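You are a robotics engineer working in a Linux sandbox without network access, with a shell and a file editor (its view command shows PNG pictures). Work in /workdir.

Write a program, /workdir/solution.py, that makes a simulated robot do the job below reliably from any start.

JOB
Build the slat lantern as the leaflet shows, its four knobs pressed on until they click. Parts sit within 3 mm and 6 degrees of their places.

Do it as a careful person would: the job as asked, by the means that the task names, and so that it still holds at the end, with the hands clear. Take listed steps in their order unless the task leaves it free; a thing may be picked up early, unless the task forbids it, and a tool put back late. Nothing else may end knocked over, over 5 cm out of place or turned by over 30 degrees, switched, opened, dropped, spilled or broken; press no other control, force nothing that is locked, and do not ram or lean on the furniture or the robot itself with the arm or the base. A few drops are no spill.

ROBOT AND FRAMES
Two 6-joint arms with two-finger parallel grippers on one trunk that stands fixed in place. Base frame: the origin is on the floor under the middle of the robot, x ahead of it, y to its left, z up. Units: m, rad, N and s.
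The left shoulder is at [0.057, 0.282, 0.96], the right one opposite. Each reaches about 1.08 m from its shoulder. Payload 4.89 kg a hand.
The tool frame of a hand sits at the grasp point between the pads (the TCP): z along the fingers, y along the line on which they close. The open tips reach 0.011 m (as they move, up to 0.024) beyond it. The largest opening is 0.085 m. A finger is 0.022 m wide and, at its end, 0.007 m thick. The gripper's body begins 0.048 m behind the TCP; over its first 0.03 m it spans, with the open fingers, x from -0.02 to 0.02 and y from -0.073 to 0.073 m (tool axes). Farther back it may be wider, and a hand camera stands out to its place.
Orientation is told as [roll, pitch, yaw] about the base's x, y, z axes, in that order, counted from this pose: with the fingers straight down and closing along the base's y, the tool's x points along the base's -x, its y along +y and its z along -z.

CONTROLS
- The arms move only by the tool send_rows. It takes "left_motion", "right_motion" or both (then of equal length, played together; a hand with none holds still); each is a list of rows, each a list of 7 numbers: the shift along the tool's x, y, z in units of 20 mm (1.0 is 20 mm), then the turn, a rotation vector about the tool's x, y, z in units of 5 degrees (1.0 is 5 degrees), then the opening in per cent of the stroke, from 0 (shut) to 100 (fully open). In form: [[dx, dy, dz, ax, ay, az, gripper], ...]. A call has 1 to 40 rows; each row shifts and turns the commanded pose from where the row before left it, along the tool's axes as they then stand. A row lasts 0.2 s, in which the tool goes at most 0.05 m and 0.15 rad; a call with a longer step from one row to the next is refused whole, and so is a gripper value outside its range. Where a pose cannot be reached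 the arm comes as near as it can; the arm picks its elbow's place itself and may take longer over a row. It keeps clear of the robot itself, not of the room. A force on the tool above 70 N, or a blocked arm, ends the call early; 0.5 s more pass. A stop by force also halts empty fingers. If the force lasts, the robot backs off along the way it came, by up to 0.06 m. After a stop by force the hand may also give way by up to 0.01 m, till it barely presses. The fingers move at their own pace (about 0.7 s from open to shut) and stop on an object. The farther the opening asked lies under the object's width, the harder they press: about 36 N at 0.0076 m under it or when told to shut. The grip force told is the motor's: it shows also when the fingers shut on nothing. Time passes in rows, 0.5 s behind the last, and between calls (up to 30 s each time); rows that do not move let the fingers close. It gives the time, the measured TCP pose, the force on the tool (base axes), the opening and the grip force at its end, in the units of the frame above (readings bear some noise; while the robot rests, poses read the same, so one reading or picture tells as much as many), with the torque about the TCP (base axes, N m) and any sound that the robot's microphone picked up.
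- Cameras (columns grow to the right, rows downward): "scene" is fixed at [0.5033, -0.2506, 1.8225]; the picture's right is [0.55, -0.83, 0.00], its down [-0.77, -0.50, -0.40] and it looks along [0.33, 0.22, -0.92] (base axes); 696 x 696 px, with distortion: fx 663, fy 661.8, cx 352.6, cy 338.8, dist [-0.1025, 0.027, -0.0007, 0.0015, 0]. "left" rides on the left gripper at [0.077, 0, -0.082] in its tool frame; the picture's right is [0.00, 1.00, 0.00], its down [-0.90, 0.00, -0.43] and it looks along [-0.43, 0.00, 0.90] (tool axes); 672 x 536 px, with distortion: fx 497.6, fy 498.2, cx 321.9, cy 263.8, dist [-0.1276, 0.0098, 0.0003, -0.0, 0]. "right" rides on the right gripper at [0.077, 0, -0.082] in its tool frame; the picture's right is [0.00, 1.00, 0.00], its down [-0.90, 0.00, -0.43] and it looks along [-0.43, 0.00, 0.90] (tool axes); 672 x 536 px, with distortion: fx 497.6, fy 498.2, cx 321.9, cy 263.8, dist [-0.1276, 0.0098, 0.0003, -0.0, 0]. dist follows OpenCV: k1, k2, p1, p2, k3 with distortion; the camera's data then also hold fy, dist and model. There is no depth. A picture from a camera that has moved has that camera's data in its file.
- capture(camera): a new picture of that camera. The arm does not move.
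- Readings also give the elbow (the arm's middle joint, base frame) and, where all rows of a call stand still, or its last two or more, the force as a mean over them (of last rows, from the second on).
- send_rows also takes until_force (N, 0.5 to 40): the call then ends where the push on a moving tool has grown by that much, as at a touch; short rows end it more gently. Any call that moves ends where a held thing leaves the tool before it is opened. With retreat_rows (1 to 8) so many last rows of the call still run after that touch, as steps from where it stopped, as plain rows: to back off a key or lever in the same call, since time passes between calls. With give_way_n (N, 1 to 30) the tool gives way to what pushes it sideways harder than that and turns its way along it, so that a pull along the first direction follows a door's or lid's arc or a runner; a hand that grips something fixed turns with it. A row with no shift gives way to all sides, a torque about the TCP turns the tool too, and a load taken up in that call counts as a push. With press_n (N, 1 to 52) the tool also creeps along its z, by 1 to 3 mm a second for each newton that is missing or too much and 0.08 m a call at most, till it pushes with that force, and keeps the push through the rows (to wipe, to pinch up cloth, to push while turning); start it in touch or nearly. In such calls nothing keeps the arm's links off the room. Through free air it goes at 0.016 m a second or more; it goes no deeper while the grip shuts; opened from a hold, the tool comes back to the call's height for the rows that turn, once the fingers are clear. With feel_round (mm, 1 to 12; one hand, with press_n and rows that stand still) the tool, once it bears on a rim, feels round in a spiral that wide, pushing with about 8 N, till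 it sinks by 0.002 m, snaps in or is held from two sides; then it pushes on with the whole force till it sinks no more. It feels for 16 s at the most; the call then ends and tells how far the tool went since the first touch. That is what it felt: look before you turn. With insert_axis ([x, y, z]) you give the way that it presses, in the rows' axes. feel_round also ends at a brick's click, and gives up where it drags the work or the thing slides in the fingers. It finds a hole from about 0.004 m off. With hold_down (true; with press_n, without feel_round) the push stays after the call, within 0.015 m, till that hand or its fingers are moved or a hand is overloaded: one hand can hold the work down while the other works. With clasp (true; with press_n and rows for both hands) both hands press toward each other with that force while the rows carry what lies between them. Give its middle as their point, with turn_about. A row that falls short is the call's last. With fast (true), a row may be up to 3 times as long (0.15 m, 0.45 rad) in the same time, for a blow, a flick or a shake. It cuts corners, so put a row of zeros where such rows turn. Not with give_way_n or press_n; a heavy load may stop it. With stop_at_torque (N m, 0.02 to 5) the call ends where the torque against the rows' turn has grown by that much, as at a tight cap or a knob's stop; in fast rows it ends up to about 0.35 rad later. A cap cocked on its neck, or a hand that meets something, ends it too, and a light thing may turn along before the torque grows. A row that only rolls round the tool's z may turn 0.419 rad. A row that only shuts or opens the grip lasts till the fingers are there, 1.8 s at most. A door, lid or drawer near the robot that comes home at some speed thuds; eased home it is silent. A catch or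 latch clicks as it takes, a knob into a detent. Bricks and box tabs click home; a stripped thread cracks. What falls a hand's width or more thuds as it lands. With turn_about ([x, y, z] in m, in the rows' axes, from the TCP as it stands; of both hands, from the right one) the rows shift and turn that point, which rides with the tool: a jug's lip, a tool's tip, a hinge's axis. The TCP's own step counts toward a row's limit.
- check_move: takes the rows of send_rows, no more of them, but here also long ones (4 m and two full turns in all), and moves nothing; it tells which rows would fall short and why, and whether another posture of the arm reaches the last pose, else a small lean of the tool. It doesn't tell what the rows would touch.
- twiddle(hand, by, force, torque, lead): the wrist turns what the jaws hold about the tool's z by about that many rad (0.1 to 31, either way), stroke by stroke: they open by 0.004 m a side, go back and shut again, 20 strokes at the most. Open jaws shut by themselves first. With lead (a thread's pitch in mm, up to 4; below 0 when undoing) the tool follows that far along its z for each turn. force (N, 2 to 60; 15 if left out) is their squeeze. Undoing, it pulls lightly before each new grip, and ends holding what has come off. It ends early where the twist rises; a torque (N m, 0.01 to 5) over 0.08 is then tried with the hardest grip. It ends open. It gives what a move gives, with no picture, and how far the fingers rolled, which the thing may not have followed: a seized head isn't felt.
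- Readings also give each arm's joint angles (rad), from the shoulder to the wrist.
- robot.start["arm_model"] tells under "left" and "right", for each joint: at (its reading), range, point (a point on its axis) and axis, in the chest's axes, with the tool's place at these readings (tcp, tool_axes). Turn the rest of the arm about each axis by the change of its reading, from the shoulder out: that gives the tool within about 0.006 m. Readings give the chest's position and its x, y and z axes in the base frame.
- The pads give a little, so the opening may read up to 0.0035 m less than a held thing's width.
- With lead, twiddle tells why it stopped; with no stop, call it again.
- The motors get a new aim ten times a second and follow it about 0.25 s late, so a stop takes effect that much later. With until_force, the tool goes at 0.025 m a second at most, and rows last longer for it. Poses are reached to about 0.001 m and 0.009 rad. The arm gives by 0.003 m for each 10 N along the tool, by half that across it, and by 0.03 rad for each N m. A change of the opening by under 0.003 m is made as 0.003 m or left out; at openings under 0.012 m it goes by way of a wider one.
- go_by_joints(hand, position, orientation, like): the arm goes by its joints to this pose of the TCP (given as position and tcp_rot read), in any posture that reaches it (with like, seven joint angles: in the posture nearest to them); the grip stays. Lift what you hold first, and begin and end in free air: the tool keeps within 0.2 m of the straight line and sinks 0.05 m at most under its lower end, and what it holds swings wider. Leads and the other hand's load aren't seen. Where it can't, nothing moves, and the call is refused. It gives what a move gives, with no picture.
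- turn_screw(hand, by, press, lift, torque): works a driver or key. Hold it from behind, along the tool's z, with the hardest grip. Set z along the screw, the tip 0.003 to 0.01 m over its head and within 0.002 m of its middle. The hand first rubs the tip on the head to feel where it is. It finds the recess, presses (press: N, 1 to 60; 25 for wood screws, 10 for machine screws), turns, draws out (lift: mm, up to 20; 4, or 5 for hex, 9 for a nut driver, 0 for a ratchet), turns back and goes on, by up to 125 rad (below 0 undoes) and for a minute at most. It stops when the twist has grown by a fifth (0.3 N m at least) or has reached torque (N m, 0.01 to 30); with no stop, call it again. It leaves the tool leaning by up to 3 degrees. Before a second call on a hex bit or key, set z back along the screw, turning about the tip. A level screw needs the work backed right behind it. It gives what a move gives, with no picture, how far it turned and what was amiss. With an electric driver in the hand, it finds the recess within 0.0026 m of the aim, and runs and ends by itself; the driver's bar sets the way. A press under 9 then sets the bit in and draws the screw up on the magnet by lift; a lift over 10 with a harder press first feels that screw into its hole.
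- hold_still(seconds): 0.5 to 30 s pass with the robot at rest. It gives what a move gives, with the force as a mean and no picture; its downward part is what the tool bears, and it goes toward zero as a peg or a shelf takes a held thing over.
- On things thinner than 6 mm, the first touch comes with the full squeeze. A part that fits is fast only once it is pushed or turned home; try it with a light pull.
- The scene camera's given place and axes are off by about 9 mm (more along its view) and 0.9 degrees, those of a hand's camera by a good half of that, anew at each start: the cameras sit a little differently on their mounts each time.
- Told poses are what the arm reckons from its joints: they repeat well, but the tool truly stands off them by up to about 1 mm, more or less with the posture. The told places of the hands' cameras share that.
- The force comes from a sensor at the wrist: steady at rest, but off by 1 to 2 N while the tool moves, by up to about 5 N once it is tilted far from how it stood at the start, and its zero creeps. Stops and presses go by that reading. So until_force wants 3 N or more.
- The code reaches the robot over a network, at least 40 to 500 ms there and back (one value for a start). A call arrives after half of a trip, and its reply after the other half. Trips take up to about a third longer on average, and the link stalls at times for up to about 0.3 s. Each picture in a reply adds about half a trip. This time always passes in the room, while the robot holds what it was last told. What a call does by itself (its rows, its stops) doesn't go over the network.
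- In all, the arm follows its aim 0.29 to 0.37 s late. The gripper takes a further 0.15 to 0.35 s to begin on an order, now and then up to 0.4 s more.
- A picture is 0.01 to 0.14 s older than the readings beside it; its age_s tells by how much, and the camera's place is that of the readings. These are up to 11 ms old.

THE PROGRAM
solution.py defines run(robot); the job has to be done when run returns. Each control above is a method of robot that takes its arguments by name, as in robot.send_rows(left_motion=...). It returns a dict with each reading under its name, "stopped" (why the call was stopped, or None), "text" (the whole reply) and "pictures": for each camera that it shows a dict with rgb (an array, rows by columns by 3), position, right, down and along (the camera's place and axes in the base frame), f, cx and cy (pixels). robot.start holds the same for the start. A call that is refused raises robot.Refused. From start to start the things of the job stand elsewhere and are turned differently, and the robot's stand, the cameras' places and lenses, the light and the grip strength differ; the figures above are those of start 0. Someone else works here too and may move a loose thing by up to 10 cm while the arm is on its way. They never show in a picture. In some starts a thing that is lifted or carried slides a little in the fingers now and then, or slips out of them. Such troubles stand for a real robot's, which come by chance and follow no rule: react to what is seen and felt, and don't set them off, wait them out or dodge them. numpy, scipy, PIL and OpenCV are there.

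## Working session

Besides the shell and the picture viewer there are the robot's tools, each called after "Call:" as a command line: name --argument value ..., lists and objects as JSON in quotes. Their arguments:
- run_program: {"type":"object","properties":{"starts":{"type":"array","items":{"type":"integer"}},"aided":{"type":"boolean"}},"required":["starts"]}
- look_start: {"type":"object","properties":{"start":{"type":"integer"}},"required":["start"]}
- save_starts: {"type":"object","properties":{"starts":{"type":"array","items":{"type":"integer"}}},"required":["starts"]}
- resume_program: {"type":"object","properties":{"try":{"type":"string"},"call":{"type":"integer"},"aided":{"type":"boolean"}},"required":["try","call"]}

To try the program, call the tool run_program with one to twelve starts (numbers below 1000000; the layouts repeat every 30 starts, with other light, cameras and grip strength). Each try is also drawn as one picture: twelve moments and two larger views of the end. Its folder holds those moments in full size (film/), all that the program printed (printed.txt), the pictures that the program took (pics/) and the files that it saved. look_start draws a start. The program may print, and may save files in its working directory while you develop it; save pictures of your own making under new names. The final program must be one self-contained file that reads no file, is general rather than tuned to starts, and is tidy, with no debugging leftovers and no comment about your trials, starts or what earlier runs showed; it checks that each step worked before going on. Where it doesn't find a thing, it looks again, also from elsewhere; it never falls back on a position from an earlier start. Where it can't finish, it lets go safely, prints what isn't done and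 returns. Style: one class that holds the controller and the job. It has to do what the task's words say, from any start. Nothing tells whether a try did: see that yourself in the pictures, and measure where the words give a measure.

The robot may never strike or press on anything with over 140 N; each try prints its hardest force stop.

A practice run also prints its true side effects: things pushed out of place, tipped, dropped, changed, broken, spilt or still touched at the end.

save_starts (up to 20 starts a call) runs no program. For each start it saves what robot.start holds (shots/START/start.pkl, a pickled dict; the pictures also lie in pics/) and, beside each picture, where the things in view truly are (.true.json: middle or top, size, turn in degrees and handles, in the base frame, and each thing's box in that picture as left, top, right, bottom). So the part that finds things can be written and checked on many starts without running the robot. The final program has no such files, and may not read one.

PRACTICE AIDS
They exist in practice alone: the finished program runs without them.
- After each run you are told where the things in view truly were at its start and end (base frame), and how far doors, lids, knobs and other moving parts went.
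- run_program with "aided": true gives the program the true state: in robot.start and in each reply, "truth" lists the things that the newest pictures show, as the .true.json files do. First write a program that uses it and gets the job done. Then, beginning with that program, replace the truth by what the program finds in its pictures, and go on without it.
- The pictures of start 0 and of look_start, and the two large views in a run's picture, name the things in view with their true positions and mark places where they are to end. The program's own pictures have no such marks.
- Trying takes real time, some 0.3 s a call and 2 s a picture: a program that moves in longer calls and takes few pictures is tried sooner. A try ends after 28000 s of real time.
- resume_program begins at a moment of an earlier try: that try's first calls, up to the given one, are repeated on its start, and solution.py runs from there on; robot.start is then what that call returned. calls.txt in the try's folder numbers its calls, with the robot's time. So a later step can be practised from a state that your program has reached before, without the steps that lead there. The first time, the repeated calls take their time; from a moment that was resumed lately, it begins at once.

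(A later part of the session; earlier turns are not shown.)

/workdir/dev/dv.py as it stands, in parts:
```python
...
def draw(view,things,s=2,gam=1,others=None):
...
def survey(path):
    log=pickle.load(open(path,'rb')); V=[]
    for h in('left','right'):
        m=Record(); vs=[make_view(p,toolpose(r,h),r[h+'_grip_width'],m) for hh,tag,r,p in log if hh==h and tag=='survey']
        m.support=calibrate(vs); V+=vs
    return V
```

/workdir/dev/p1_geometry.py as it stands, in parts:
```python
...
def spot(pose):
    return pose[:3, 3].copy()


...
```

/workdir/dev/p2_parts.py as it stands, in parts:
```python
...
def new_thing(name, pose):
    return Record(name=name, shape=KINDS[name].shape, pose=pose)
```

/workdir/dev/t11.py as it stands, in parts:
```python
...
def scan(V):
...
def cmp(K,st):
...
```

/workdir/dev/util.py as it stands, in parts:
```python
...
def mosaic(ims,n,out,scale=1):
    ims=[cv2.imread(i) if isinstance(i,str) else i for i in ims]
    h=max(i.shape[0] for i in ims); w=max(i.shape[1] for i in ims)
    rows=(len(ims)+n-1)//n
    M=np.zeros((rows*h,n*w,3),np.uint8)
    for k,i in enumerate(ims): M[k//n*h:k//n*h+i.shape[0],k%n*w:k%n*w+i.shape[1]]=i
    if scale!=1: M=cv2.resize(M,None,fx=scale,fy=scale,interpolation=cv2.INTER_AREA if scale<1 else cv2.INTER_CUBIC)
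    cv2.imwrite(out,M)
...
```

Call:
run_program --starts '[12,13,14,15,16,17,18,19,20,21,22,23]'

```text
start 12: the program ran to its end; ended at 15 s after 9 calls; force stops 0; side effects: none; picture: runs/008_start12/film.png
truly, at the start (base frame, m): lantern base middle [0.743, -0.063, 0.754], turned 85.0 degrees; candle dish middle [0.922, -0.15, 0.75], turned 122.0 degrees; pillar candle middle [0.734, -0.568, 0.775], turned -63.0 degrees; corner post middle [0.857, -0.31, 0.83], turned -110.0 degrees; corner post middle [0.741, -0.267, 0.83], turned -20.0 degrees; door post middle [0.916, -0.331, 0.83], turned -110.0 degrees; door post middle [0.799, -0.288, 0.83], turned 70.0 degrees; red slat middle [0.782, 0.128, 0.765], turned -93.0 degrees; red slat middle [0.659, 0.133, 0.765], turned -93.0 degrees; red slat middle [0.875, 0.123, 0.765], turned -93.0 degrees; yellow slat middle [0.72, 0.13, 0.765], turned -93.0 degrees; yellow slat middle [0.906, 0.122, 0.765], turned -93.0 degrees; yellow slat middle [0.813, 0.126, 0.765], turned -93.0 degrees; teal slat middle [0.689, 0.132, 0.765], turned -93.0 degrees; teal slat middle [0.844, 0.125, 0.765], turned -93.0 degrees; teal slat middle [0.751, 0.129, 0.765], turned -93.0 degrees
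truly, at the end (base frame, m): lantern base middle [0.743, -0.063, 0.754], turned 85.0 degrees; candle dish middle [0.922, -0.15, 0.75], turned 122.0 degrees; corner post middle [0.857, -0.31, 0.83], turned -110.0 degrees; corner post middle [0.741, -0.267, 0.83], turned -20.0 degrees; door post middle [0.916, -0.331, 0.83], turned -110.0 degrees; door post middle [0.799, -0.288, 0.83], turned 70.0 degrees; red slat middle [0.782, 0.128, 0.765], turned -93.0 degrees; red slat middle [0.659, 0.133, 0.765], turned -93.0 degrees; red slat middle [0.875, 0.123, 0.765], turned -93.0 degrees; yellow slat middle [0.72, 0.13, 0.765], turned -93.0 degrees; yellow slat middle [0.906, 0.122, 0.765], turned -93.0 degrees; yellow slat middle [0.813, 0.126, 0.765], turned -93.0 degrees; teal slat middle [0.689, 0.132, 0.765], turned -93.0 degrees; teal slat middle [0.844, 0.125, 0.765], turned -93.0 degrees; teal slat middle [0.751, 0.129, 0.765], turned -93.0 degrees; lantern top middle [0.818, 0.328, 0.769], turned -3.0 degrees
14.7 0.5634722709655762 0.5865003489999999 2 vm

start 13: the program ran to its end; ended at 17 s after 9 calls; force stops 0; side effects: none; picture: runs/008_start13/film.png
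truly, at the start (base frame, m): lantern base middle [0.809, -0.13, 0.754], turned -85.0 degrees; candle dish middle [0.86, -0.369, 0.75], turned 68.0 degrees; pillar candle middle [0.914, -0.457, 0.775], turned 134.0 degrees; corner post middle [0.851, -0.27, 0.83], turned -84.0 degrees; corner post middle [0.728, -0.283, 0.83], turned 6.0 degrees; door post middle [0.913, -0.264, 0.83], turned -84.0 degrees; door post middle [0.79, -0.276, 0.83], turned 96.0 degrees; red slat middle [0.797, 0.033, 0.765], turned -94.0 degrees; red slat middle [0.674, 0.041, 0.765], turned -94.0 degrees; red slat middle [0.89, 0.027, 0.765], turned -94.0 degrees; yellow slat middle [0.735, 0.037, 0.765], turned -94.0 degrees; yellow slat middle [0.921, 0.025, 0.765], turned -94.0 degrees; yellow slat middle [0.828, 0.031, 0.765], turned -94.0 degrees; teal slat middle [0.705, 0.039, 0.765], turned -94.0 degrees; teal slat middle [0.859, 0.029, 0.765], turned -94.0 degrees; teal slat middle [0.766, 0.035, 0.765], turned -94.0 degrees
truly, at the end (base frame, m): lantern base middle [0.809, -0.13, 0.754], turned -85.0 degrees; candle dish middle [0.86, -0.369, 0.75], turned 68.0 degrees; pillar candle middle [0.914, -0.457, 0.775], turned 134.0 degrees; corner post middle [0.851, -0.27, 0.83], turned -84.0 degrees; corner post middle [0.728, -0.283, 0.83], turned 6.0 degrees; door post middle [0.913, -0.264, 0.83], turned -84.0 degrees; door post middle [0.79, -0.276, 0.83], turned 96.0 degrees; red slat middle [0.797, 0.033, 0.765], turned -94.0 degrees; red slat middle [0.674, 0.041, 0.765], turned -94.0 degrees; red slat middle [0.89, 0.027, 0.765], turned -94.0 degrees; yellow slat middle [0.735, 0.037, 0.765], turned -94.0 degrees; yellow slat middle [0.921, 0.025, 0.765],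 turned -94.0 degrees; yellow slat middle [0.828, 0.031, 0.765], turned -94.0 degrees; teal slat middle [0.705, 0.039, 0.765], turned -94.0 degrees; teal slat middle [0.859, 0.029, 0.765], turned -94.0 degrees; teal slat middle [0.766, 0.035, 0.765], turned -94.0 degrees
15.8 0.5399720668792725 0.549025764 2 vm

start 14: the program ran to its end; ended at 15 s after 9 calls; force stops 0; side effects: none; picture: runs/008_start14/film.png
truly, at the start (base frame, m): lantern base middle [0.81, -0.059, 0.754], turned -84.0 degrees; candle dish middle [0.646, -0.214, 0.75], turned -31.0 degrees; pillar candle middle [0.802, -0.31, 0.775], turned -11.0 degrees; corner post middle [0.871, -0.206, 0.83], turned -89.0 degrees; corner post middle [0.747, -0.207, 0.83], turned 1.0 degrees; door post middle [0.933, -0.205, 0.83], turned -89.0 degrees; door post middle [0.809, -0.207, 0.83], turned 91.0 degrees; red slat middle [0.862, 0.106, 0.765], turned -92.0 degrees; red slat middle [0.738, 0.11, 0.765], turned -92.0 degrees; red slat middle [0.955, 0.102, 0.765], turned -92.0 degrees; yellow slat middle [0.8, 0.108, 0.765], turned -92.0 degrees; yellow slat middle [0.986, 0.101, 0.765], turned -92.0 degrees; yellow slat middle [0.893, 0.105, 0.765], turned -92.0 degrees; teal slat middle [0.769, 0.109, 0.765], turned -92.0 degrees; teal slat middle [0.924, 0.104, 0.765], turned -92.0 degrees; teal slat middle [0.831, 0.107, 0.765], turned -92.0 degrees
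truly, at the end (base frame, m): lantern base middle [0.81, -0.059, 0.754], turned -84.0 degrees; candle dish middle [0.646, -0.214, 0.75], turned -31.0 degrees; pillar candle middle [0.802, -0.31, 0.775], turned -11.0 degrees; corner post middle [0.871, -0.206, 0.83], turned -89.0 degrees; corner post middle [0.747, -0.207, 0.83], turned 1.0 degrees; door post middle [0.933, -0.205, 0.83], turned -89.0 degrees; door post middle [0.809, -0.207, 0.83], turned 91.0 degrees; red slat middle [0.862, 0.106, 0.765], turned -92.0 degrees; red slat middle [0.738, 0.11, 0.765], turned -92.0 degrees; red slat middle [0.955, 0.102, 0.765], turned -92.0 degrees; yellow slat middle [0.8, 0.108, 0.765], turned -92.0 degrees; yellow slat middle [0.986, 0.101, 0.765], turned -92.0 degrees; yellow slat middle [0.893, 0.105, 0.765], turned -92.0 degrees; teal slat middle [0.769, 0.109, 0.765], turned -92.0 degrees; teal slat middle [0.924, 0.104, 0.765], turned -92.0 degrees; teal slat middle [0.831, 0.107, 0.765], turned -92.0 degrees
14.6 0.5321168899536133 0.554633685 2 vm

start 15: the program ran to its end; ended at 17 s after 9 calls; force stops 0; side effects: none; picture: runs/008_start15/film.png
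truly, at the start (base frame, m): lantern base middle [0.778, -0.145, 0.754], turned 22.0 degrees; candle dish middle [0.909, -0.452, 0.75], turned 116.0 degrees; pillar candle middle [0.805, -0.55, 0.775], turned -113.0 degrees; corner post middle [0.929, -0.307, 0.83], turned -77.0 degrees; corner post middle [0.808, -0.333, 0.83], turned 13.0 degrees; door post middle [0.989, -0.293, 0.83], turned -77.0 degrees; door post middle [0.868, -0.32, 0.83], turned 103.0 degrees; red slat middle [0.793, 0.075, 0.765], turned -89.0 degrees; red slat middle [0.669, 0.072, 0.765], turned -89.0 degrees; red slat middle [0.886, 0.077, 0.765], turned -89.0 degrees; yellow slat middle [0.731, 0.074, 0.765], turned -89.0 degrees; yellow slat middle [0.917, 0.077, 0.765], turned -89.0 degrees; yellow slat middle [0.824, 0.075, 0.765], turned -89.0 degrees; teal slat middle [0.7, 0.073, 0.765], turned -89.0 degrees; teal slat middle [0.855, 0.076, 0.765], turned -89.0 degrees; teal slat middle [0.762, 0.074, 0.765], turned -89.0 degrees
truly, at the end (base frame, m): lantern base middle [0.778, -0.145, 0.754], turned 22.0 degrees; candle dish middle [0.909, -0.452, 0.75], turned 116.0 degrees; pillar candle middle [0.805, -0.55, 0.775], turned -113.0 degrees; corner post middle [0.929, -0.307, 0.83], turned -77.0 degrees; corner post middle [0.808, -0.333, 0.83], turned 13.0 degrees; door post middle [0.989, -0.293, 0.83], turned -77.0 degrees; door post middle [0.868, -0.32, 0.83], turned 103.0 degrees; red slat middle [0.793, 0.075, 0.765], turned -89.0 degrees; red slat middle [0.669, 0.072, 0.765], turned -89.0 degrees; red slat middle [0.886, 0.077, 0.765], turned -89.0 degrees; yellow slat middle [0.731, 0.074, 0.765], turned -89.0 degrees; yellow slat middle [0.917, 0.077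, 0.765], turned -89.0 degrees; yellow slat middle [0.824, 0.075, 0.765], turned -89.0 degrees; teal slat middle [0.7, 0.073, 0.765], turned -89.0 degrees; teal slat middle [0.855, 0.076, 0.765], turned -89.0 degrees; teal slat middle [0.762, 0.074, 0.765], turned -89.0 degrees
15.9 0.46265435218811035 0.484978697 2 vm

start 16: the program ran to its end; ended at 15 s after 9 calls; force stops 0; side effects: none; picture: runs/008_start16/film.png
truly, at the start (base frame, m): lantern base middle [0.825, 0.076, 0.754], turned -79.0 degrees; candle dish middle [1.037, -0.205, 0.75], turned -104.0 degrees; pillar candle middle [0.726, -0.189, 0.775], turned -30.0 degrees; corner post middle [0.857, -0.114, 0.83], turned -91.0 degrees; corner post middle [0.733, -0.113, 0.83], turned -1.0 degrees; door post middle [0.919, -0.115, 0.83], turned -91.0 degrees; door post middle [0.795, -0.114, 0.83], turned 89.0 degrees; red slat middle [0.821, 0.273, 0.765], turned -79.0 degrees; red slat middle [0.699, 0.249, 0.765], turned -79.0 degrees; red slat middle [0.912, 0.29, 0.765], turned -79.0 degrees; yellow slat middle [0.76, 0.261, 0.765], turned -79.0 degrees; yellow slat middle [0.942, 0.296, 0.765], turned -79.0 degrees; yellow slat middle [0.851, 0.278, 0.765], turned -79.0 degrees; teal slat middle [0.729, 0.255, 0.765], turned -79.0 degrees; teal slat middle [0.882, 0.284, 0.765], turned -79.0 degrees; teal slat middle [0.79, 0.267, 0.765], turned -79.0 degrees
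truly, at the end (base frame, m): lantern base middle [0.825, 0.076, 0.754], turned -79.0 degrees; candle dish middle [1.037, -0.205, 0.75], turned -104.0 degrees; pillar candle middle [0.726, -0.189, 0.775], turned -30.0 degrees; corner post middle [0.857, -0.114, 0.83], turned -91.0 degrees; corner post middle [0.733, -0.113, 0.83], turned -1.0 degrees; door post middle [0.919, -0.115, 0.83], turned -91.0 degrees; door post middle [0.795, -0.114, 0.83], turned 89.0 degrees; red slat middle [0.821, 0.273, 0.765], turned -79.0 degrees; red slat middle [0.699, 0.249, 0.765], turned -79.0 degrees; red slat middle [0.912, 0.29, 0.765], turned -79.0 degrees; yellow slat middle [0.76, 0.261, 0.765], turned -79.0 degrees; yellow slat middle [0.942, 0.296, 0.765], turned -79.0 degrees; yellow slat middle [0.851, 0.278, 0.765], turned -79.0 degrees; teal slat middle [0.729, 0.255, 0.765], turned -79.0 degrees; teal slat middle [0.882, 0.284, 0.765], turned -79.0 degrees; teal slat middle [0.79, 0.267, 0.765], turned -79.0 degrees
14.4 0.5482113361358643 0.529390791 2 vm

start 17: the program ran to its end; ended at 17 s after 9 calls; force stops 0; side effects: none; picture: runs/008_start17/film.png
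truly, at the start (base frame, m): lantern base middle [0.886, 0.027, 0.754], turned 92.0 degrees; candle dish middle [0.748, -0.008, 0.75], turned 135.0 degrees; pillar candle middle [0.851, -0.452, 0.775], turned 136.0 degrees; corner post middle [0.945, -0.2, 0.83], turned -102.0 degrees; corner post middle [0.824, -0.174, 0.83], turned -12.0 degrees; door post middle [1.005, -0.213, 0.83], turned -102.0 degrees; door post middle [0.884, -0.187, 0.83], turned 78.0 degrees; red slat middle [0.834, 0.2, 0.765], turned -92.0 degrees; red slat middle [0.71, 0.203, 0.765], turned -92.0 degrees; red slat middle [0.927, 0.197, 0.765], turned -92.0 degrees; yellow slat middle [0.772, 0.202, 0.765], turned -92.0 degrees; yellow slat middle [0.958, 0.197, 0.765], turned -92.0 degrees; yellow slat middle [0.865, 0.199, 0.765], turned -92.0 degrees; teal slat middle [0.741, 0.202, 0.765], turned -92.0 degrees; teal slat middle [0.896, 0.198, 0.765], turned -92.0 degrees; teal slat middle [0.803, 0.201, 0.765], turned -92.0 degrees
truly, at the end (base frame, m): lantern base middle [0.886, 0.027, 0.754], turned 92.0 degrees; candle dish middle [0.748, -0.008, 0.75], turned 135.0 degrees; pillar candle middle [0.851, -0.452, 0.775], turned 136.0 degrees; corner post middle [0.945, -0.2, 0.83], turned -102.0 degrees; corner post middle [0.824, -0.174, 0.83], turned -12.0 degrees; door post middle [1.005, -0.213, 0.83], turned -102.0 degrees; door post middle [0.884, -0.187, 0.83], turned 78.0 degrees; red slat middle [0.834, 0.2, 0.765], turned -92.0 degrees; red slat middle [0.71, 0.203, 0.765], turned -92.0 degrees; red slat middle [0.927, 0.197, 0.765], turned -92.0 degrees; yellow slat middle [0.772, 0.202, 0.765], turned -92.0 degrees; yellow slat middle [0.958, 0.197, 0.765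], turned -92.0 degrees; yellow slat middle [0.865, 0.199, 0.765], turned -92.0 degrees; teal slat middle [0.741, 0.202, 0.765], turned -92.0 degrees; teal slat middle [0.896, 0.198, 0.765], turned -92.0 degrees; teal slat middle [0.803, 0.201, 0.765], turned -92.0 degrees
16.1 0.5056056976318359 0.527969143 2 vm

start 18: the program ran to its end; ended at 14 s after 9 calls; force stops 0; side effects: none; picture: runs/008_start18/film.png
truly, at the start (base frame, m): lantern base middle [0.854, 0.082, 0.754], turned 93.0 degrees; candle dish middle [1.041, -0.225, 0.75], turned -32.0 degrees; pillar candle middle [0.87, -0.214, 0.775], turned -58.0 degrees; corner post middle [0.906, -0.105, 0.83], turned -90.0 degrees; corner post middle [0.782, -0.105, 0.83], turned 0.0 degrees; door post middle [0.968, -0.105, 0.83], turned -90.0 degrees; door post middle [0.844, -0.105, 0.83], turned 90.0 degrees; red slat middle [0.832, 0.271, 0.765], turned -100.0 degrees; red slat middle [0.71, 0.293, 0.765], turned -100.0 degrees; red slat middle [0.924, 0.255, 0.765], turned -100.0 degrees; yellow slat middle [0.771, 0.282, 0.765], turned -100.0 degrees; yellow slat middle [0.955, 0.25, 0.765], turned -100.0 degrees; yellow slat middle [0.863, 0.266, 0.765], turned -100.0 degrees; teal slat middle [0.741, 0.287, 0.765], turned -100.0 degrees; teal slat middle [0.894, 0.261, 0.765], turned -100.0 degrees; teal slat middle [0.802, 0.277, 0.765], turned -100.0 degrees
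truly, at the end (base frame, m): lantern base middle [0.854, 0.082, 0.754], turned 93.0 degrees; candle dish middle [1.041, -0.225, 0.75], turned -32.0 degrees; pillar candle middle [0.87, -0.214, 0.775], turned -58.0 degrees; corner post middle [0.906, -0.105, 0.83], turned -90.0 degrees; corner post middle [0.782, -0.105, 0.83], turned 0.0 degrees; door post middle [0.968, -0.105, 0.83], turned -90.0 degrees; door post middle [0.844, -0.105, 0.83], turned 90.0 degrees; red slat middle [0.832, 0.271, 0.765], turned -100.0 degrees; red slat middle [0.71, 0.293, 0.765], turned -100.0 degrees; red slat middle [0.924, 0.255, 0.765], turned -100.0 degrees; yellow slat middle [0.771, 0.282, 0.765], turned -100.0 degrees; yellow slat middle [0.955, 0.25, 0.765], turned -100.0 degrees; yellow slat middle [0.863, 0.266, 0.765], turned -100.0 degrees; teal slat middle [0.741, 0.287, 0.765], turned -100.0 degrees; teal slat middle [0.894, 0.261, 0.765], turned -100.0 degrees; teal slat middle [0.802, 0.277, 0.765], turned -100.0 degrees
14.0 0.4618949890136719 0.486765728 2 vm

start 19: the program ran to its end; ended at 16 s after 9 calls; force stops 0; side effects: none; picture: runs/008_start19/film.png
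truly, at the start (base frame, m): lantern base middle [0.828, 0.036, 0.754], turned -73.0 degrees; candle dish middle [0.686, -0.316, 0.75], turned 164.0 degrees; pillar candle middle [0.867, -0.331, 0.775], turned 54.0 degrees; corner post middle [0.915, -0.143, 0.83], turned -94.0 degrees; corner post middle [0.791, -0.135, 0.83], turned -4.0 degrees; door post middle [0.976, -0.147, 0.83], turned -94.0 degrees; door post middle [0.853, -0.139, 0.83], turned 86.0 degrees; red slat middle [0.858, 0.213, 0.765], turned -89.0 degrees; red slat middle [0.734, 0.211, 0.765], turned -89.0 degrees; red slat middle [0.951, 0.215, 0.765], turned -89.0 degrees; yellow slat middle [0.796, 0.212, 0.765], turned -89.0 degrees; yellow slat middle [0.982, 0.215, 0.765], turned -89.0 degrees; yellow slat middle [0.889, 0.214, 0.765], turned -89.0 degrees; teal slat middle [0.765, 0.211, 0.765], turned -89.0 degrees; teal slat middle [0.92, 0.214, 0.765], turned -89.0 degrees; teal slat middle [0.827, 0.212, 0.765], turned -89.0 degrees
truly, at the end (base frame, m): lantern base middle [0.828, 0.036, 0.754], turned -73.0 degrees; candle dish middle [0.686, -0.316, 0.75], turned 164.0 degrees; pillar candle middle [0.867, -0.331, 0.775], turned 54.0 degrees; corner post middle [0.915, -0.143, 0.83], turned -94.0 degrees; corner post middle [0.791, -0.135, 0.83], turned -4.0 degrees; door post middle [0.976, -0.147, 0.83], turned -94.0 degrees; door post middle [0.853, -0.139, 0.83], turned 86.0 degrees; red slat middle [0.858, 0.213, 0.765], turned -89.0 degrees; red slat middle [0.734, 0.211, 0.765], turned -89.0 degrees; red slat middle [0.951, 0.215, 0.765], turned -89.0 degrees; yellow slat middle [0.796, 0.212, 0.765], turned -89.0 degrees; yellow slat middle [0.982, 0.215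, 0.765], turned -89.0 degrees; yellow slat middle [0.889, 0.214, 0.765], turned -89.0 degrees; teal slat middle [0.765, 0.211, 0.765], turned -89.0 degrees; teal slat middle [0.92, 0.214, 0.765], turned -89.0 degrees; teal slat middle [0.827, 0.212, 0.765], turned -89.0 degrees
15.6 0.5598080158233643 0.574724105 2 vm

start 20: the program ran to its end; ended at 16 s after 9 calls; force stops 0; side effects: none; picture: runs/008_start20/film.png
truly, at the start (base frame, m): lantern base middle [0.942, -0.029, 0.754], turned 89.0 degrees; candle dish middle [0.797, 0.081, 0.75], turned 0.0 degrees; pillar candle middle [0.751, -0.337, 0.775], turned 23.0 degrees; corner post middle [0.912, -0.177, 0.83], turned -100.0 degrees; corner post middle [0.79, -0.155, 0.83], turned -10.0 degrees; door post middle [0.973, -0.188, 0.83], turned -100.0 degrees; door post middle [0.851, -0.166, 0.83], turned 80.0 degrees; red slat middle [0.777, 0.205, 0.765], turned -94.0 degrees; red slat middle [0.653, 0.214, 0.765], turned -94.0 degrees; red slat middle [0.869, 0.198, 0.765], turned -94.0 degrees; yellow slat middle [0.715, 0.209, 0.765], turned -94.0 degrees; yellow slat middle [0.9, 0.196, 0.765], turned -94.0 degrees; yellow slat middle [0.808, 0.203, 0.765], turned -94.0 degrees; teal slat middle [0.684, 0.212, 0.765], turned -94.0 degrees; teal slat middle [0.838, 0.2, 0.765], turned -94.0 degrees; teal slat middle [0.746, 0.207, 0.765], turned -94.0 degrees
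truly, at the end (base frame, m): lantern base middle [0.942, -0.029, 0.754], turned 89.0 degrees; candle dish middle [0.797, 0.081, 0.75], turned 0.0 degrees; pillar candle middle [0.751, -0.337, 0.775], turned 23.0 degrees; corner post middle [0.912, -0.177, 0.83], turned -100.0 degrees; corner post middle [0.79, -0.155, 0.83], turned -10.0 degrees; door post middle [0.973, -0.188, 0.83], turned -100.0 degrees; door post middle [0.851, -0.166, 0.83], turned 80.0 degrees; red slat middle [0.777, 0.205, 0.765], turned -94.0 degrees; red slat middle [0.653, 0.214, 0.765], turned -94.0 degrees; red slat middle [0.869, 0.198, 0.765], turned -94.0 degrees; yellow slat middle [0.715, 0.209, 0.765], turned -94.0 degrees; yellow slat middle [0.9, 0.196, 0.765], turned -94.0 degrees; yellow slat middle [0.808, 0.203, 0.765], turned -94.0 degrees; teal slat middle [0.684, 0.212, 0.765], turned -94.0 degrees; teal slat middle [0.838, 0.2, 0.765], turned -94.0 degrees; teal slat middle [0.746, 0.207, 0.765], turned -94.0 degrees
15.4 0.5184469223022461 0.5368161389999999 2 vm

start 21: the program ran to its end; ended at 14 s after 9 calls; force stops 0; side effects: none; picture: runs/008_start21/film.png
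truly, at the start (base frame, m): lantern base middle [0.819, -0.009, 0.754], turned -105.0 degrees; candle dish middle [0.668, -0.044, 0.75], turned -116.0 degrees; pillar candle middle [0.982, -0.246, 0.775], turned 40.0 degrees; corner post middle [0.788, -0.223, 0.83], turned -82.0 degrees; corner post middle [0.665, -0.239, 0.83], turned 8.0 degrees; door post middle [0.849, -0.215, 0.83], turned -82.0 degrees; door post middle [0.726, -0.231, 0.83], turned 98.0 degrees; red slat middle [0.825, 0.155, 0.765], turned -90.0 degrees; red slat middle [0.701, 0.155, 0.765], turned -90.0 degrees; red slat middle [0.918, 0.155, 0.765], turned -90.0 degrees; yellow slat middle [0.763, 0.155, 0.765], turned -90.0 degrees; yellow slat middle [0.949, 0.155, 0.765], turned -90.0 degrees; yellow slat middle [0.856, 0.155, 0.765], turned -90.0 degrees; teal slat middle [0.732, 0.155, 0.765], turned -90.0 degrees; teal slat middle [0.887, 0.155, 0.765], turned -90.0 degrees; teal slat middle [0.794, 0.155, 0.765], turned -90.0 degrees
truly, at the end (base frame, m): lantern base middle [0.819, -0.009, 0.754], turned -105.0 degrees; candle dish middle [0.668, -0.044, 0.75], turned -116.0 degrees; pillar candle middle [0.982, -0.246, 0.775], turned 40.0 degrees; corner post middle [0.788, -0.223, 0.83], turned -82.0 degrees; corner post middle [0.665, -0.239, 0.83], turned 8.0 degrees; door post middle [0.849, -0.215, 0.83], turned -82.0 degrees; door post middle [0.726, -0.231, 0.83], turned 98.0 degrees; red slat middle [0.825, 0.155, 0.765], turned -90.0 degrees; red slat middle [0.701, 0.155, 0.765], turned -90.0 degrees; red slat middle [0.918, 0.155, 0.765], turned -90.0 degrees; yellow slat middle [0.763, 0.155, 0.765], turned -90.0 degrees; yellow slat middle [0.949, 0.155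, 0.765], turned -90.0 degrees; yellow slat middle [0.856, 0.155, 0.765], turned -90.0 degrees; teal slat middle [0.732, 0.155, 0.765], turned -90.0 degrees; teal slat middle [0.887, 0.155, 0.765], turned -90.0 degrees; teal slat middle [0.794, 0.155, 0.765], turned -90.0 degrees
13.5 0.5637526512145996 0.590992306 2 vm

start 22: the program ran to its end; ended at 15 s after 9 calls; force stops 0; side effects: none; picture: runs/008_start22/film.png
truly, at the start (base frame, m): lantern base middle [0.794, 0.008, 0.754], turned -128.0 degrees; candle dish middle [0.69, -0.365, 0.75], turned 117.0 degrees; pillar candle middle [0.995, -0.146, 0.775], turned -25.0 degrees; corner post middle [0.829, -0.169, 0.83], turned -91.0 degrees; corner post middle [0.705, -0.167, 0.83], turned -1.0 degrees; door post middle [0.891, -0.169, 0.83], turned -91.0 degrees; door post middle [0.767, -0.168, 0.83], turned 89.0 degrees; red slat middle [0.871, 0.226, 0.765], turned -91.0 degrees; red slat middle [0.748, 0.228, 0.765], turned -91.0 degrees; red slat middle [0.964, 0.225, 0.765], turned -91.0 degrees; yellow slat middle [0.809, 0.227, 0.765], turned -91.0 degrees; yellow slat middle [0.995, 0.224, 0.765], turned -91.0 degrees; yellow slat middle [0.902, 0.225, 0.765], turned -91.0 degrees; teal slat middle [0.779, 0.227, 0.765], turned -91.0 degrees; teal slat middle [0.933, 0.225, 0.765], turned -91.0 degrees; teal slat middle [0.84, 0.226, 0.765], turned -91.0 degrees
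truly, at the end (base frame, m): lantern base middle [0.794, 0.008, 0.754], turned -128.0 degrees; candle dish middle [0.69, -0.365, 0.75], turned 117.0 degrees; pillar candle middle [0.995, -0.146, 0.775], turned -25.0 degrees; corner post middle [0.829, -0.169, 0.83], turned -91.0 degrees; corner post middle [0.705, -0.167, 0.83], turned -1.0 degrees; door post middle [0.891, -0.169, 0.83], turned -91.0 degrees; door post middle [0.767, -0.168, 0.83], turned 89.0 degrees; red slat middle [0.871, 0.226, 0.765], turned -91.0 degrees; red slat middle [0.748, 0.228, 0.765], turned -91.0 degrees; red slat middle [0.964, 0.225, 0.765], turned -91.0 degrees; yellow slat middle [0.809, 0.227, 0.765], turned -91.0 degrees; yellow slat middle [0.995, 0.224, 0.765], turned -91.0 degrees; yellow slat middle [0.902, 0.225, 0.765], turned -91.0 degrees; teal slat middle [0.779, 0.227, 0.765], turned -91.0 degrees; teal slat middle [0.933, 0.225, 0.765], turned -91.0 degrees; teal slat middle [0.84, 0.226, 0.765], turned -91.0 degrees
14.3 0.5926613807678223 0.571284249 2 vm

start 23: the program ran to its end; ended at 15 s after 9 calls; force stops 0; side effects: none; picture: runs/008_start23/film.png
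truly, at the start (base frame, m): lantern base middle [0.771, -0.094, 0.754], turned -87.0 degrees; candle dish middle [0.665, -0.521, 0.75], turned -50.0 degrees; pillar candle middle [0.908, -0.571, 0.775], turned -67.0 degrees; corner post middle [0.884, -0.253, 0.83], turned -84.0 degrees; corner post middle [0.761, -0.265, 0.83], turned 6.0 degrees; door post middle [0.946, -0.247, 0.83], turned -84.0 degrees; door post middle [0.823, -0.259, 0.83], turned 96.0 degrees; red slat middle [0.812, 0.116, 0.765], turned -78.0 degrees; red slat middle [0.69, 0.091, 0.765], turned -78.0 degrees; red slat middle [0.903, 0.135, 0.765], turned -78.0 degrees; yellow slat middle [0.751, 0.103, 0.765], turned -78.0 degrees; yellow slat middle [0.933, 0.141, 0.765], turned -78.0 degrees; yellow slat middle [0.842, 0.122, 0.765], turned -78.0 degrees; teal slat middle [0.721, 0.097, 0.765], turned -78.0 degrees; teal slat middle [0.872, 0.128, 0.765], turned -78.0 degrees; teal slat middle [0.781, 0.11, 0.765], turned -78.0 degrees
truly, at the end (base frame, m): lantern base middle [0.771, -0.094, 0.754], turned -87.0 degrees; candle dish middle [0.665, -0.521, 0.75], turned -50.0 degrees; pillar candle middle [0.908, -0.571, 0.775], turned -67.0 degrees; corner post middle [0.884, -0.253, 0.83], turned -84.0 degrees; corner post middle [0.761, -0.265, 0.83], turned 6.0 degrees; door post middle [0.946, -0.247, 0.83], turned -84.0 degrees; door post middle [0.823, -0.259, 0.83], turned 96.0 degrees; red slat middle [0.812, 0.116, 0.765], turned -78.0 degrees; red slat middle [0.69, 0.091, 0.765], turned -78.0 degrees; red slat middle [0.903, 0.135, 0.765], turned -78.0 degrees; yellow slat middle [0.751, 0.103, 0.765], turned -78.0 degrees; yellow slat middle [0.933, 0.141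, 0.765], turned -78.0 degrees; yellow slat middle [0.842, 0.122, 0.765], turned -78.0 degrees; teal slat middle [0.721, 0.097, 0.765], turned -78.0 degrees; teal slat middle [0.872, 0.128, 0.765], turned -78.0 degrees; teal slat middle [0.781, 0.11, 0.765], turned -78.0 degrees
15.1 0.4743013381958008 0.49781685600000003 2 vm
```

Call:
run_program --starts '[24,25,26,27,28,29]'

```text
start 24: the program ran to its end; ended at 16 s after 9 calls; force stops 0; side effects: none; picture: runs/009_start24/film.png
truly, at the start (base frame, m): lantern base middle [0.768, -0.028, 0.754], turned 5.0 degrees; candle dish middle [0.967, -0.263, 0.75], turned 70.0 degrees; pillar candle middle [0.811, -0.369, 0.775], turned 79.0 degrees; corner post middle [0.898, -0.182, 0.83], turned -91.0 degrees; corner post middle [0.774, -0.179, 0.83], turned -1.0 degrees; door post middle [0.96, -0.183, 0.83], turned -91.0 degrees; door post middle [0.836, -0.18, 0.83], turned 89.0 degrees; red slat middle [0.875, 0.148, 0.765], turned -94.0 degrees; red slat middle [0.752, 0.156, 0.765], turned -94.0 degrees; red slat middle [0.968, 0.142, 0.765], turned -94.0 degrees; yellow slat middle [0.814, 0.152, 0.765], turned -94.0 degrees; yellow slat middle [0.999, 0.14, 0.765], turned -94.0 degrees; yellow slat middle [0.906, 0.146, 0.765], turned -94.0 degrees; teal slat middle [0.783, 0.154, 0.765], turned -94.0 degrees; teal slat middle [0.937, 0.144, 0.765], turned -94.0 degrees; teal slat middle [0.844, 0.15, 0.765], turned -94.0 degrees
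truly, at the end (base frame, m): lantern base middle [0.768, -0.028, 0.754], turned 5.0 degrees; candle dish middle [0.967, -0.263, 0.75], turned 70.0 degrees; pillar candle middle [0.811, -0.369, 0.775], turned 79.0 degrees; corner post middle [0.898, -0.182, 0.83], turned -91.0 degrees; corner post middle [0.774, -0.179, 0.83], turned -1.0 degrees; door post middle [0.96, -0.183, 0.83], turned -91.0 degrees; door post middle [0.836, -0.18, 0.83], turned 89.0 degrees; red slat middle [0.875, 0.148, 0.765], turned -94.0 degrees; red slat middle [0.752, 0.156, 0.765], turned -94.0 degrees; red slat middle [0.968, 0.142, 0.765], turned -94.0 degrees; yellow slat middle [0.814, 0.152, 0.765], turned -94.0 degrees; yellow slat middle [0.999, 0.14, 0.765], turned -94.0 degrees; yellow slat middle [0.906, 0.146, 0.765], turned -94.0 degrees; teal slat middle [0.783, 0.154, 0.765], turned -94.0 degrees; teal slat middle [0.937, 0.144, 0.765], turned -94.0 degrees; teal slat middle [0.844, 0.15, 0.765], turned -94.0 degrees
15.7 0.5167298316955566 0.5419305620000001 2 vm

start 25: the program ran to its end; ended at 14 s after 9 calls; force stops 0; side effects: none; picture: runs/009_start25/film.png
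truly, at the start (base frame, m): lantern base middle [0.91, -0.125, 0.754], turned -103.0 degrees; candle dish middle [0.686, -0.177, 0.75], turned 45.0 degrees; pillar candle middle [0.987, -0.445, 0.775], turned 116.0 degrees; corner post middle [0.856, -0.305, 0.83], turned -90.0 degrees; corner post middle [0.732, -0.305, 0.83], turned 0.0 degrees; door post middle [0.918, -0.305, 0.83], turned -90.0 degrees; door post middle [0.794, -0.305, 0.83], turned 90.0 degrees; red slat middle [0.825, 0.055, 0.765], turned -90.0 degrees; red slat middle [0.701, 0.055, 0.765], turned -90.0 degrees; red slat middle [0.918, 0.055, 0.765], turned -90.0 degrees; yellow slat middle [0.763, 0.055, 0.765], turned -90.0 degrees; yellow slat middle [0.949, 0.055, 0.765], turned -90.0 degrees; yellow slat middle [0.856, 0.055, 0.765], turned -90.0 degrees; teal slat middle [0.732, 0.055, 0.765], turned -90.0 degrees; teal slat middle [0.887, 0.055, 0.765], turned -90.0 degrees; teal slat middle [0.794, 0.055, 0.765], turned -90.0 degrees
truly, at the end (base frame, m): lantern base middle [0.91, -0.125, 0.754], turned -103.0 degrees; candle dish middle [0.686, -0.177, 0.75], turned 45.0 degrees; pillar candle middle [0.987, -0.445, 0.775], turned 116.0 degrees; corner post middle [0.856, -0.305, 0.83], turned -90.0 degrees; corner post middle [0.732, -0.305, 0.83], turned 0.0 degrees; door post middle [0.918, -0.305, 0.83], turned -90.0 degrees; door post middle [0.794, -0.305, 0.83], turned 90.0 degrees; red slat middle [0.825, 0.055, 0.765], turned -90.0 degrees; red slat middle [0.701, 0.055, 0.765], turned -90.0 degrees; red slat middle [0.918, 0.055, 0.765], turned -90.0 degrees; yellow slat middle [0.763, 0.055, 0.765], turned -90.0 degrees; yellow slat middle [0.949, 0.055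, 0.765], turned -90.0 degrees; yellow slat middle [0.856, 0.055, 0.765], turned -90.0 degrees; teal slat middle [0.732, 0.055, 0.765], turned -90.0 degrees; teal slat middle [0.887, 0.055, 0.765], turned -90.0 degrees; teal slat middle [0.794, 0.055, 0.765], turned -90.0 degrees
14.2 0.8708724975585938 0.5656379380000001 2 vm

start 26: the program ran to its end; ended at 15 s after 9 calls; force stops 0; side effects: none; picture: runs/009_start26/film.png
truly, at the start (base frame, m): lantern base middle [0.842, 0.1, 0.754], turned 178.0 degrees; candle dish middle [0.694, 0.137, 0.75], turned 66.0 degrees; pillar candle middle [0.78, -0.036, 0.775], turned 13.0 degrees; corner post middle [0.834, -0.122, 0.83], turned -79.0 degrees; corner post middle [0.712, -0.147, 0.83], turned 11.0 degrees; door post middle [0.895, -0.11, 0.83], turned -79.0 degrees; door post middle [0.773, -0.135, 0.83], turned 101.0 degrees; red slat middle [0.825, 0.255, 0.765], turned -90.0 degrees; red slat middle [0.701, 0.255, 0.765], turned -90.0 degrees; red slat middle [0.918, 0.255, 0.765], turned -90.0 degrees; yellow slat middle [0.763, 0.255, 0.765], turned -90.0 degrees; yellow slat middle [0.949, 0.255, 0.765], turned -90.0 degrees; yellow slat middle [0.856, 0.255, 0.765], turned -90.0 degrees; teal slat middle [0.732, 0.255, 0.765], turned -90.0 degrees; teal slat middle [0.887, 0.255, 0.765], turned -90.0 degrees; teal slat middle [0.794, 0.255, 0.765], turned -90.0 degrees
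truly, at the end (base frame, m): lantern base middle [0.842, 0.1, 0.754], turned 178.0 degrees; candle dish middle [0.694, 0.137, 0.75], turned 66.0 degrees; pillar candle middle [0.78, -0.036, 0.775], turned 13.0 degrees; corner post middle [0.834, -0.122, 0.83], turned -79.0 degrees; corner post middle [0.712, -0.147, 0.83], turned 11.0 degrees; door post middle [0.895, -0.11, 0.83], turned -79.0 degrees; door post middle [0.773, -0.135, 0.83], turned 101.0 degrees; red slat middle [0.825, 0.255, 0.765], turned -90.0 degrees; red slat middle [0.701, 0.255, 0.765], turned -90.0 degrees; red slat middle [0.918, 0.255, 0.765], turned -90.0 degrees; yellow slat middle [0.763, 0.255, 0.765], turned -90.0 degrees; yellow slat middle [0.949, 0.255, 0.765], turned -90.0 degrees; yellow slat middle [0.856, 0.255, 0.765], turned -90.0 degrees; teal slat middle [0.732, 0.255, 0.765], turned -90.0 degrees; teal slat middle [0.887, 0.255, 0.765], turned -90.0 degrees; teal slat middle [0.794, 0.255, 0.765], turned -90.0 degrees
14.4 0.5968277454376221 0.529789474 2 vm

start 27: the program ran to its end; ended at 14 s after 9 calls; force stops 0; side effects: none; picture: runs/009_start27/film.png
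truly, at the start (base frame, m): lantern base middle [0.865, 0.003, 0.754], turned 88.0 degrees; candle dish middle [0.706, 0.084, 0.75], turned 60.0 degrees; pillar candle middle [1.031, -0.362, 0.775], turned 120.0 degrees; corner post middle [0.847, -0.163, 0.83], turned -88.0 degrees; corner post middle [0.723, -0.168, 0.83], turned 2.0 degrees; door post middle [0.909, -0.161, 0.83], turned -88.0 degrees; door post middle [0.785, -0.166, 0.83], turned 92.0 degrees; red slat middle [0.82, 0.22, 0.765], turned -81.0 degrees; red slat middle [0.698, 0.2, 0.765], turned -81.0 degrees; red slat middle [0.912, 0.235, 0.765], turned -81.0 degrees; yellow slat middle [0.759, 0.21, 0.765], turned -81.0 degrees; yellow slat middle [0.942, 0.24, 0.765], turned -81.0 degrees; yellow slat middle [0.851, 0.225, 0.765], turned -81.0 degrees; teal slat middle [0.728, 0.205, 0.765], turned -81.0 degrees; teal slat middle [0.881, 0.23, 0.765], turned -81.0 degrees; teal slat middle [0.789, 0.215, 0.765], turned -81.0 degrees
truly, at the end (base frame, m): lantern base middle [0.865, 0.003, 0.754], turned 88.0 degrees; candle dish middle [0.706, 0.084, 0.75], turned 60.0 degrees; pillar candle middle [1.031, -0.362, 0.775], turned 120.0 degrees; corner post middle [0.847, -0.163, 0.83], turned -88.0 degrees; corner post middle [0.723, -0.168, 0.83], turned 2.0 degrees; door post middle [0.909, -0.161, 0.83], turned -88.0 degrees; door post middle [0.785, -0.166, 0.83], turned 92.0 degrees; red slat middle [0.82, 0.22, 0.765], turned -81.0 degrees; red slat middle [0.698, 0.2, 0.765], turned -81.0 degrees; red slat middle [0.912, 0.235, 0.765], turned -81.0 degrees; yellow slat middle [0.759, 0.21, 0.765], turned -81.0 degrees; yellow slat middle [0.942, 0.24, 0.765], turned -81.0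 degrees; yellow slat middle [0.851, 0.225, 0.765], turned -81.0 degrees; teal slat middle [0.728, 0.205, 0.765], turned -81.0 degrees; teal slat middle [0.881, 0.23, 0.765], turned -81.0 degrees; teal slat middle [0.789, 0.215, 0.765], turned -81.0 degrees
14.2 0.45738983154296875 0.48086788100000005 2 vm

start 28: the program ran to its end; ended at 14 s after 9 calls; force stops 0; side effects: none; picture: runs/009_start28/film.png
truly, at the start (base frame, m): lantern base middle [0.779, -0.132, 0.754], turned 18.0 degrees; candle dish middle [0.883, -0.538, 0.75], turned -29.0 degrees; pillar candle middle [0.978, -0.073, 0.775], turned 145.0 degrees; corner post middle [0.866, -0.311, 0.83], turned -98.0 degrees; corner post middle [0.744, -0.294, 0.83], turned -8.0 degrees; door post middle [0.928, -0.319, 0.83], turned -98.0 degrees; door post middle [0.805, -0.302, 0.83], turned 82.0 degrees; red slat middle [0.854, 0.071, 0.765], turned -94.0 degrees; red slat middle [0.731, 0.079, 0.765], turned -94.0 degrees; red slat middle [0.947, 0.064, 0.765], turned -94.0 degrees; yellow slat middle [0.792, 0.075, 0.765], turned -94.0 degrees; yellow slat middle [0.978, 0.062, 0.765], turned -94.0 degrees; yellow slat middle [0.885, 0.068, 0.765], turned -94.0 degrees; teal slat middle [0.761, 0.077, 0.765], turned -94.0 degrees; teal slat middle [0.916, 0.066, 0.765], turned -94.0 degrees; teal slat middle [0.823, 0.073, 0.765], turned -94.0 degrees
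truly, at the end (base frame, m): lantern base middle [0.779, -0.132, 0.754], turned 18.0 degrees; candle dish middle [0.883, -0.538, 0.75], turned -29.0 degrees; pillar candle middle [0.978, -0.073, 0.775], turned 145.0 degrees; corner post middle [0.866, -0.311, 0.83], turned -98.0 degrees; corner post middle [0.744, -0.294, 0.83], turned -8.0 degrees; door post middle [0.928, -0.319, 0.83], turned -98.0 degrees; door post middle [0.805, -0.302, 0.83], turned 82.0 degrees; red slat middle [0.854, 0.071, 0.765], turned -94.0 degrees; red slat middle [0.731, 0.079, 0.765], turned -94.0 degrees; red slat middle [0.947, 0.064, 0.765], turned -94.0 degrees; yellow slat middle [0.792, 0.075, 0.765], turned -94.0 degrees; yellow slat middle [0.978, 0.062, 0.765], turned -94.0 degrees; yellow slat middle [0.885, 0.068, 0.765], turned -94.0 degrees; teal slat middle [0.761, 0.077, 0.765], turned -94.0 degrees; teal slat middle [0.916, 0.066, 0.765], turned -94.0 degrees; teal slat middle [0.823, 0.073, 0.765], turned -94.0 degrees
14.3 0.6608328819274902 0.615762512 2 vm

start 29: the program ran to its end; ended at 16 s after 9 calls; force stops 0; side effects: none; picture: runs/009_start29/film.png
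truly, at the start (base frame, m): lantern base middle [0.827, -0.035, 0.754], turned 35.0 degrees; candle dish middle [0.944, -0.36, 0.75], turned 67.0 degrees; pillar candle middle [0.669, -0.283, 0.775], turned 100.0 degrees; corner post middle [0.899, -0.214, 0.83], turned -94.0 degrees; corner post middle [0.775, -0.206, 0.83], turned -4.0 degrees; door post middle [0.961, -0.218, 0.83], turned -94.0 degrees; door post middle [0.837, -0.21, 0.83], turned 86.0 degrees; red slat middle [0.802, 0.183, 0.765], turned -81.0 degrees; red slat middle [0.68, 0.163, 0.765], turned -81.0 degrees; red slat middle [0.894, 0.198, 0.765], turned -81.0 degrees; yellow slat middle [0.741, 0.173, 0.765], turned -81.0 degrees; yellow slat middle [0.924, 0.203, 0.765], turned -81.0 degrees; yellow slat middle [0.833, 0.188, 0.765], turned -81.0 degrees; teal slat middle [0.71, 0.168, 0.765], turned -81.0 degrees; teal slat middle [0.863, 0.193, 0.765], turned -81.0 degrees; teal slat middle [0.771, 0.178, 0.765], turned -81.0 degrees
truly, at the end (base frame, m): lantern base middle [0.827, -0.035, 0.754], turned 35.0 degrees; candle dish middle [0.944, -0.36, 0.75], turned 67.0 degrees; pillar candle middle [0.669, -0.283, 0.775], turned 100.0 degrees; corner post middle [0.899, -0.214, 0.83], turned -94.0 degrees; corner post middle [0.775, -0.206, 0.83], turned -4.0 degrees; door post middle [0.961, -0.218, 0.83], turned -94.0 degrees; door post middle [0.837, -0.21, 0.83], turned 86.0 degrees; red slat middle [0.802, 0.183, 0.765], turned -81.0 degrees; red slat middle [0.68, 0.163, 0.765], turned -81.0 degrees; red slat middle [0.894, 0.198, 0.765], turned -81.0 degrees; yellow slat middle [0.741, 0.173, 0.765], turned -81.0 degrees; yellow slat middle [0.924, 0.203, 0.765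], turned -81.0 degrees; yellow slat middle [0.833, 0.188, 0.765], turned -81.0 degrees; teal slat middle [0.71, 0.168, 0.765], turned -81.0 degrees; teal slat middle [0.863, 0.193, 0.765], turned -81.0 degrees; teal slat middle [0.771, 0.178, 0.765], turned -81.0 degrees
15.8 0.4617125988006592 0.468531048 2 vm
```

```bash
cd /workdir/dev && export OMP_NUM_THREADS=1 OPENBLAS_NUM_THREADS=1 && cat > t13.py <<'EOF'
from t11 import *
from multiprocessing import Pool
def one(st):
    V=survey(glob.glob(f'../runs/00[789]_start{st}/log.pkl')[0]); K,log=scan(V)
    return st,[(k.name,k.pose) for k in K],[V[0].mount.pose,V[-1].mount.pose],'%d %s | %s | %s'%(st,np.round(spot(K[0].pose)[:2],3),[l for l in log[:-1] if 'NONE' in l or float(l.split()[-2].split('/')[0])<0.8]+[l for l in log[-1:] if 'NONE' not in l],cmp(K,st))
if __name__=='__main__':
    out={}
    with Pool(2) as p:
        for st,K,M,s in p.imap(one,range(30)): print(s,flush=True); out[st]=(K,M)
    pickle.dump(out,open('layouts.pkl','wb'))
EOF
time python t13.py
```

```text
0 [ 0.61 -0.03] | ['post rack 0.76/0.51 0.6s'] | []
1 [0.61 0.07] | [] | []
2 [ 0.61 -0.13] | ['post rack 0.68/0.46 0.5s'] | ['door post off 0.9 mm 89.2 deg']
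3 [0.61 0.02] | ['post rack 0.70/0.53 0.4s'] | []
4 [0.61 0.07] | ['leaflet NONE', 'dish 0.75/0.99 0.3s', 'candle 0.73/0.61 1.1s'] | []
5 [ 0.61 -0.08] | ['post rack 0.68/0.48 0.4s'] | []
6 [ 0.61 -0.03] | ['base 0.78/0.95 0.3s', 'post rack 0.68/0.51 0.4s', 'candle 0.69/0.51 1.4s'] | ['dish off 3.0 mm 0.0 deg']
7 [ 0.61 -0.13] | ['post rack 0.72/0.51 0.3s', 'knob NONE', 'knob NONE', 'knob NONE', 'knob NONE'] | ['red slat off 8.1 mm 0.2 deg', 'red slat off 132.2 mm 0.2 deg', 'red slat off 8.1 mm 0.2 deg', 'yellow slat off 101.1 mm 0.2 deg', 'yellow slat off 85.0 mm 0.2 deg', 'yellow slat off 8.1 mm 0.2 deg', 'teal slat off 70.1 mm 0.2 deg', 'teal slat off 8.1 mm 0.2 deg', 'teal slat off 8.1 mm 0.2 deg']
8 [0.61 0.07] | ['slat rack NONE', 'knob NONE'] | ['door post off 1.7 mm 90.6 deg', 'red slat MISSING', 'red slat MISSING', 'red slat MISSING', 'yellow slat MISSING', 'yellow slat MISSING', 'yellow slat MISSING', 'teal slat MISSING', 'teal slat MISSING', 'teal slat MISSING']
9 [ 0.61 -0.03] | ['post rack 0.71/0.50 0.4s'] | []
10 [ 0.61 -0.03] | ['post rack 0.74/0.52 0.4s', 'knob 0.70/0.79 0.6s'] | []
11 [0.61 0.07] | [] | []
12 [ 0.61 -0.08] | ['post rack 0.67/0.47 0.4s'] | []
13 [ 0.61 -0.13] | ['base 0.78/0.96 0.4s', 'frame 0.74/0.92 0.4s', 'post rack 0.67/0.47 0.3s'] | ['red slat off 2.6 mm 0.5 deg', 'red slat off 3.3 mm 0.5 deg', 'red slat off 2.8 mm 0.5 deg', 'yellow slat off 2.9 mm 0.5 deg', 'yellow slat off 2.6 mm 0.5 deg', 'teal slat off 3.4 mm 0.5 deg', 'teal slat off 2.7 mm 0.5 deg']
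14 [ 0.61 -0.03] | ['post rack 0.75/0.50 0.4s', 'dish 0.76/0.90 0.3s'] | []
15 [ 0.61 -0.13] | ['leaflet 0.77/0.64 1.1s', 'base 0.71/0.94 0.3s'] | ['door post off 0.8 mm -91.2 deg']
16 [0.61 0.07] | ['post rack 0.79/0.56 0.4s', 'knob 0.76/0.56 0.6s'] | []
17 [0.66 0.02] | [] | ['door post off 0.8 mm -89.8 deg']
18 [0.66 0.07] | ['post rack 0.71/0.54 0.4s'] | []
19 [0.61 0.02] | [] | ['door post off 0.7 mm 90.2 deg']
20 [0.61 0.02] | ['post rack 0.79/0.55 0.4s'] | ['red slat off 2.8 mm -0.1 deg', 'red slat off 127.0 mm -0.1 deg', 'red slat off 3.6 mm -0.1 deg', 'yellow slat off 3.0 mm -0.1 deg', 'yellow slat off 3.5 mm -0.1 deg', 'yellow slat off 2.8 mm -0.1 deg', 'teal slat off 3.1 mm -0.1 deg', 'teal slat off 3.7 mm -0.1 deg', 'teal slat off 2.9 mm -0.1 deg']
21 [ 0.61 -0.03] | ['leaflet NONE', 'base 0.68/0.94 0.3s', 'post rack 0.66/0.53 0.4s', 'dish 0.71/0.98 0.3s'] | []
22 [0.61 0.02] | ['post rack 0.73/0.54 0.4s'] | []
23 [ 0.61 -0.08] | ['post rack 0.72/0.48 0.4s'] | []
24 [ 0.61 -0.03] | ['frame 0.78/0.82 0.4s', 'post rack 0.73/0.51 0.4s'] | []
25 [ 0.61 -0.13] | ['post rack 0.66/0.47 0.5s'] | ['door post off 0.6 mm 89.3 deg']
26 [0.61 0.07] | ['post rack 0.70/0.55 0.4s'] | []
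27 [0.61 0.02] | ['post rack 0.68/0.54 0.4s'] | ['door post off 2.3 mm -2.1 deg']
28 [ 0.61 -0.13] | ['post rack 0.70/0.49 0.5s'] | []
29 [ 0.61 -0.03] | ['post rack 0.71/0.52 0.7s'] | []
real	2m50.064s
user	5m20.868s
sys	0m11.392s
```

```bash
cd /workdir/dev && export OMP_NUM_THREADS=1 OPENBLAS_NUM_THREADS=1 && cat > t14.py <<'EOF'
from t11 import *
LY=pickle.load(open('layouts.pkl','rb'))
ims=[]
for st,idx in [(7,(1,3)),(8,(1,3)),(4,(1,3))]:
    V=survey(glob.glob(f'../runs/00[789]_start{st}/log.pkl')[0]); K=[new_thing(*k) for k in LY[st][0]]
    ims+=[draw(V[i],K,1,others=K[1:]) for i in idx]
mosaic(ims[::2]+ims[1::2],3,'../tmp/a.png',.9)
EOF
python t14.py
```

```text
(no output)
```

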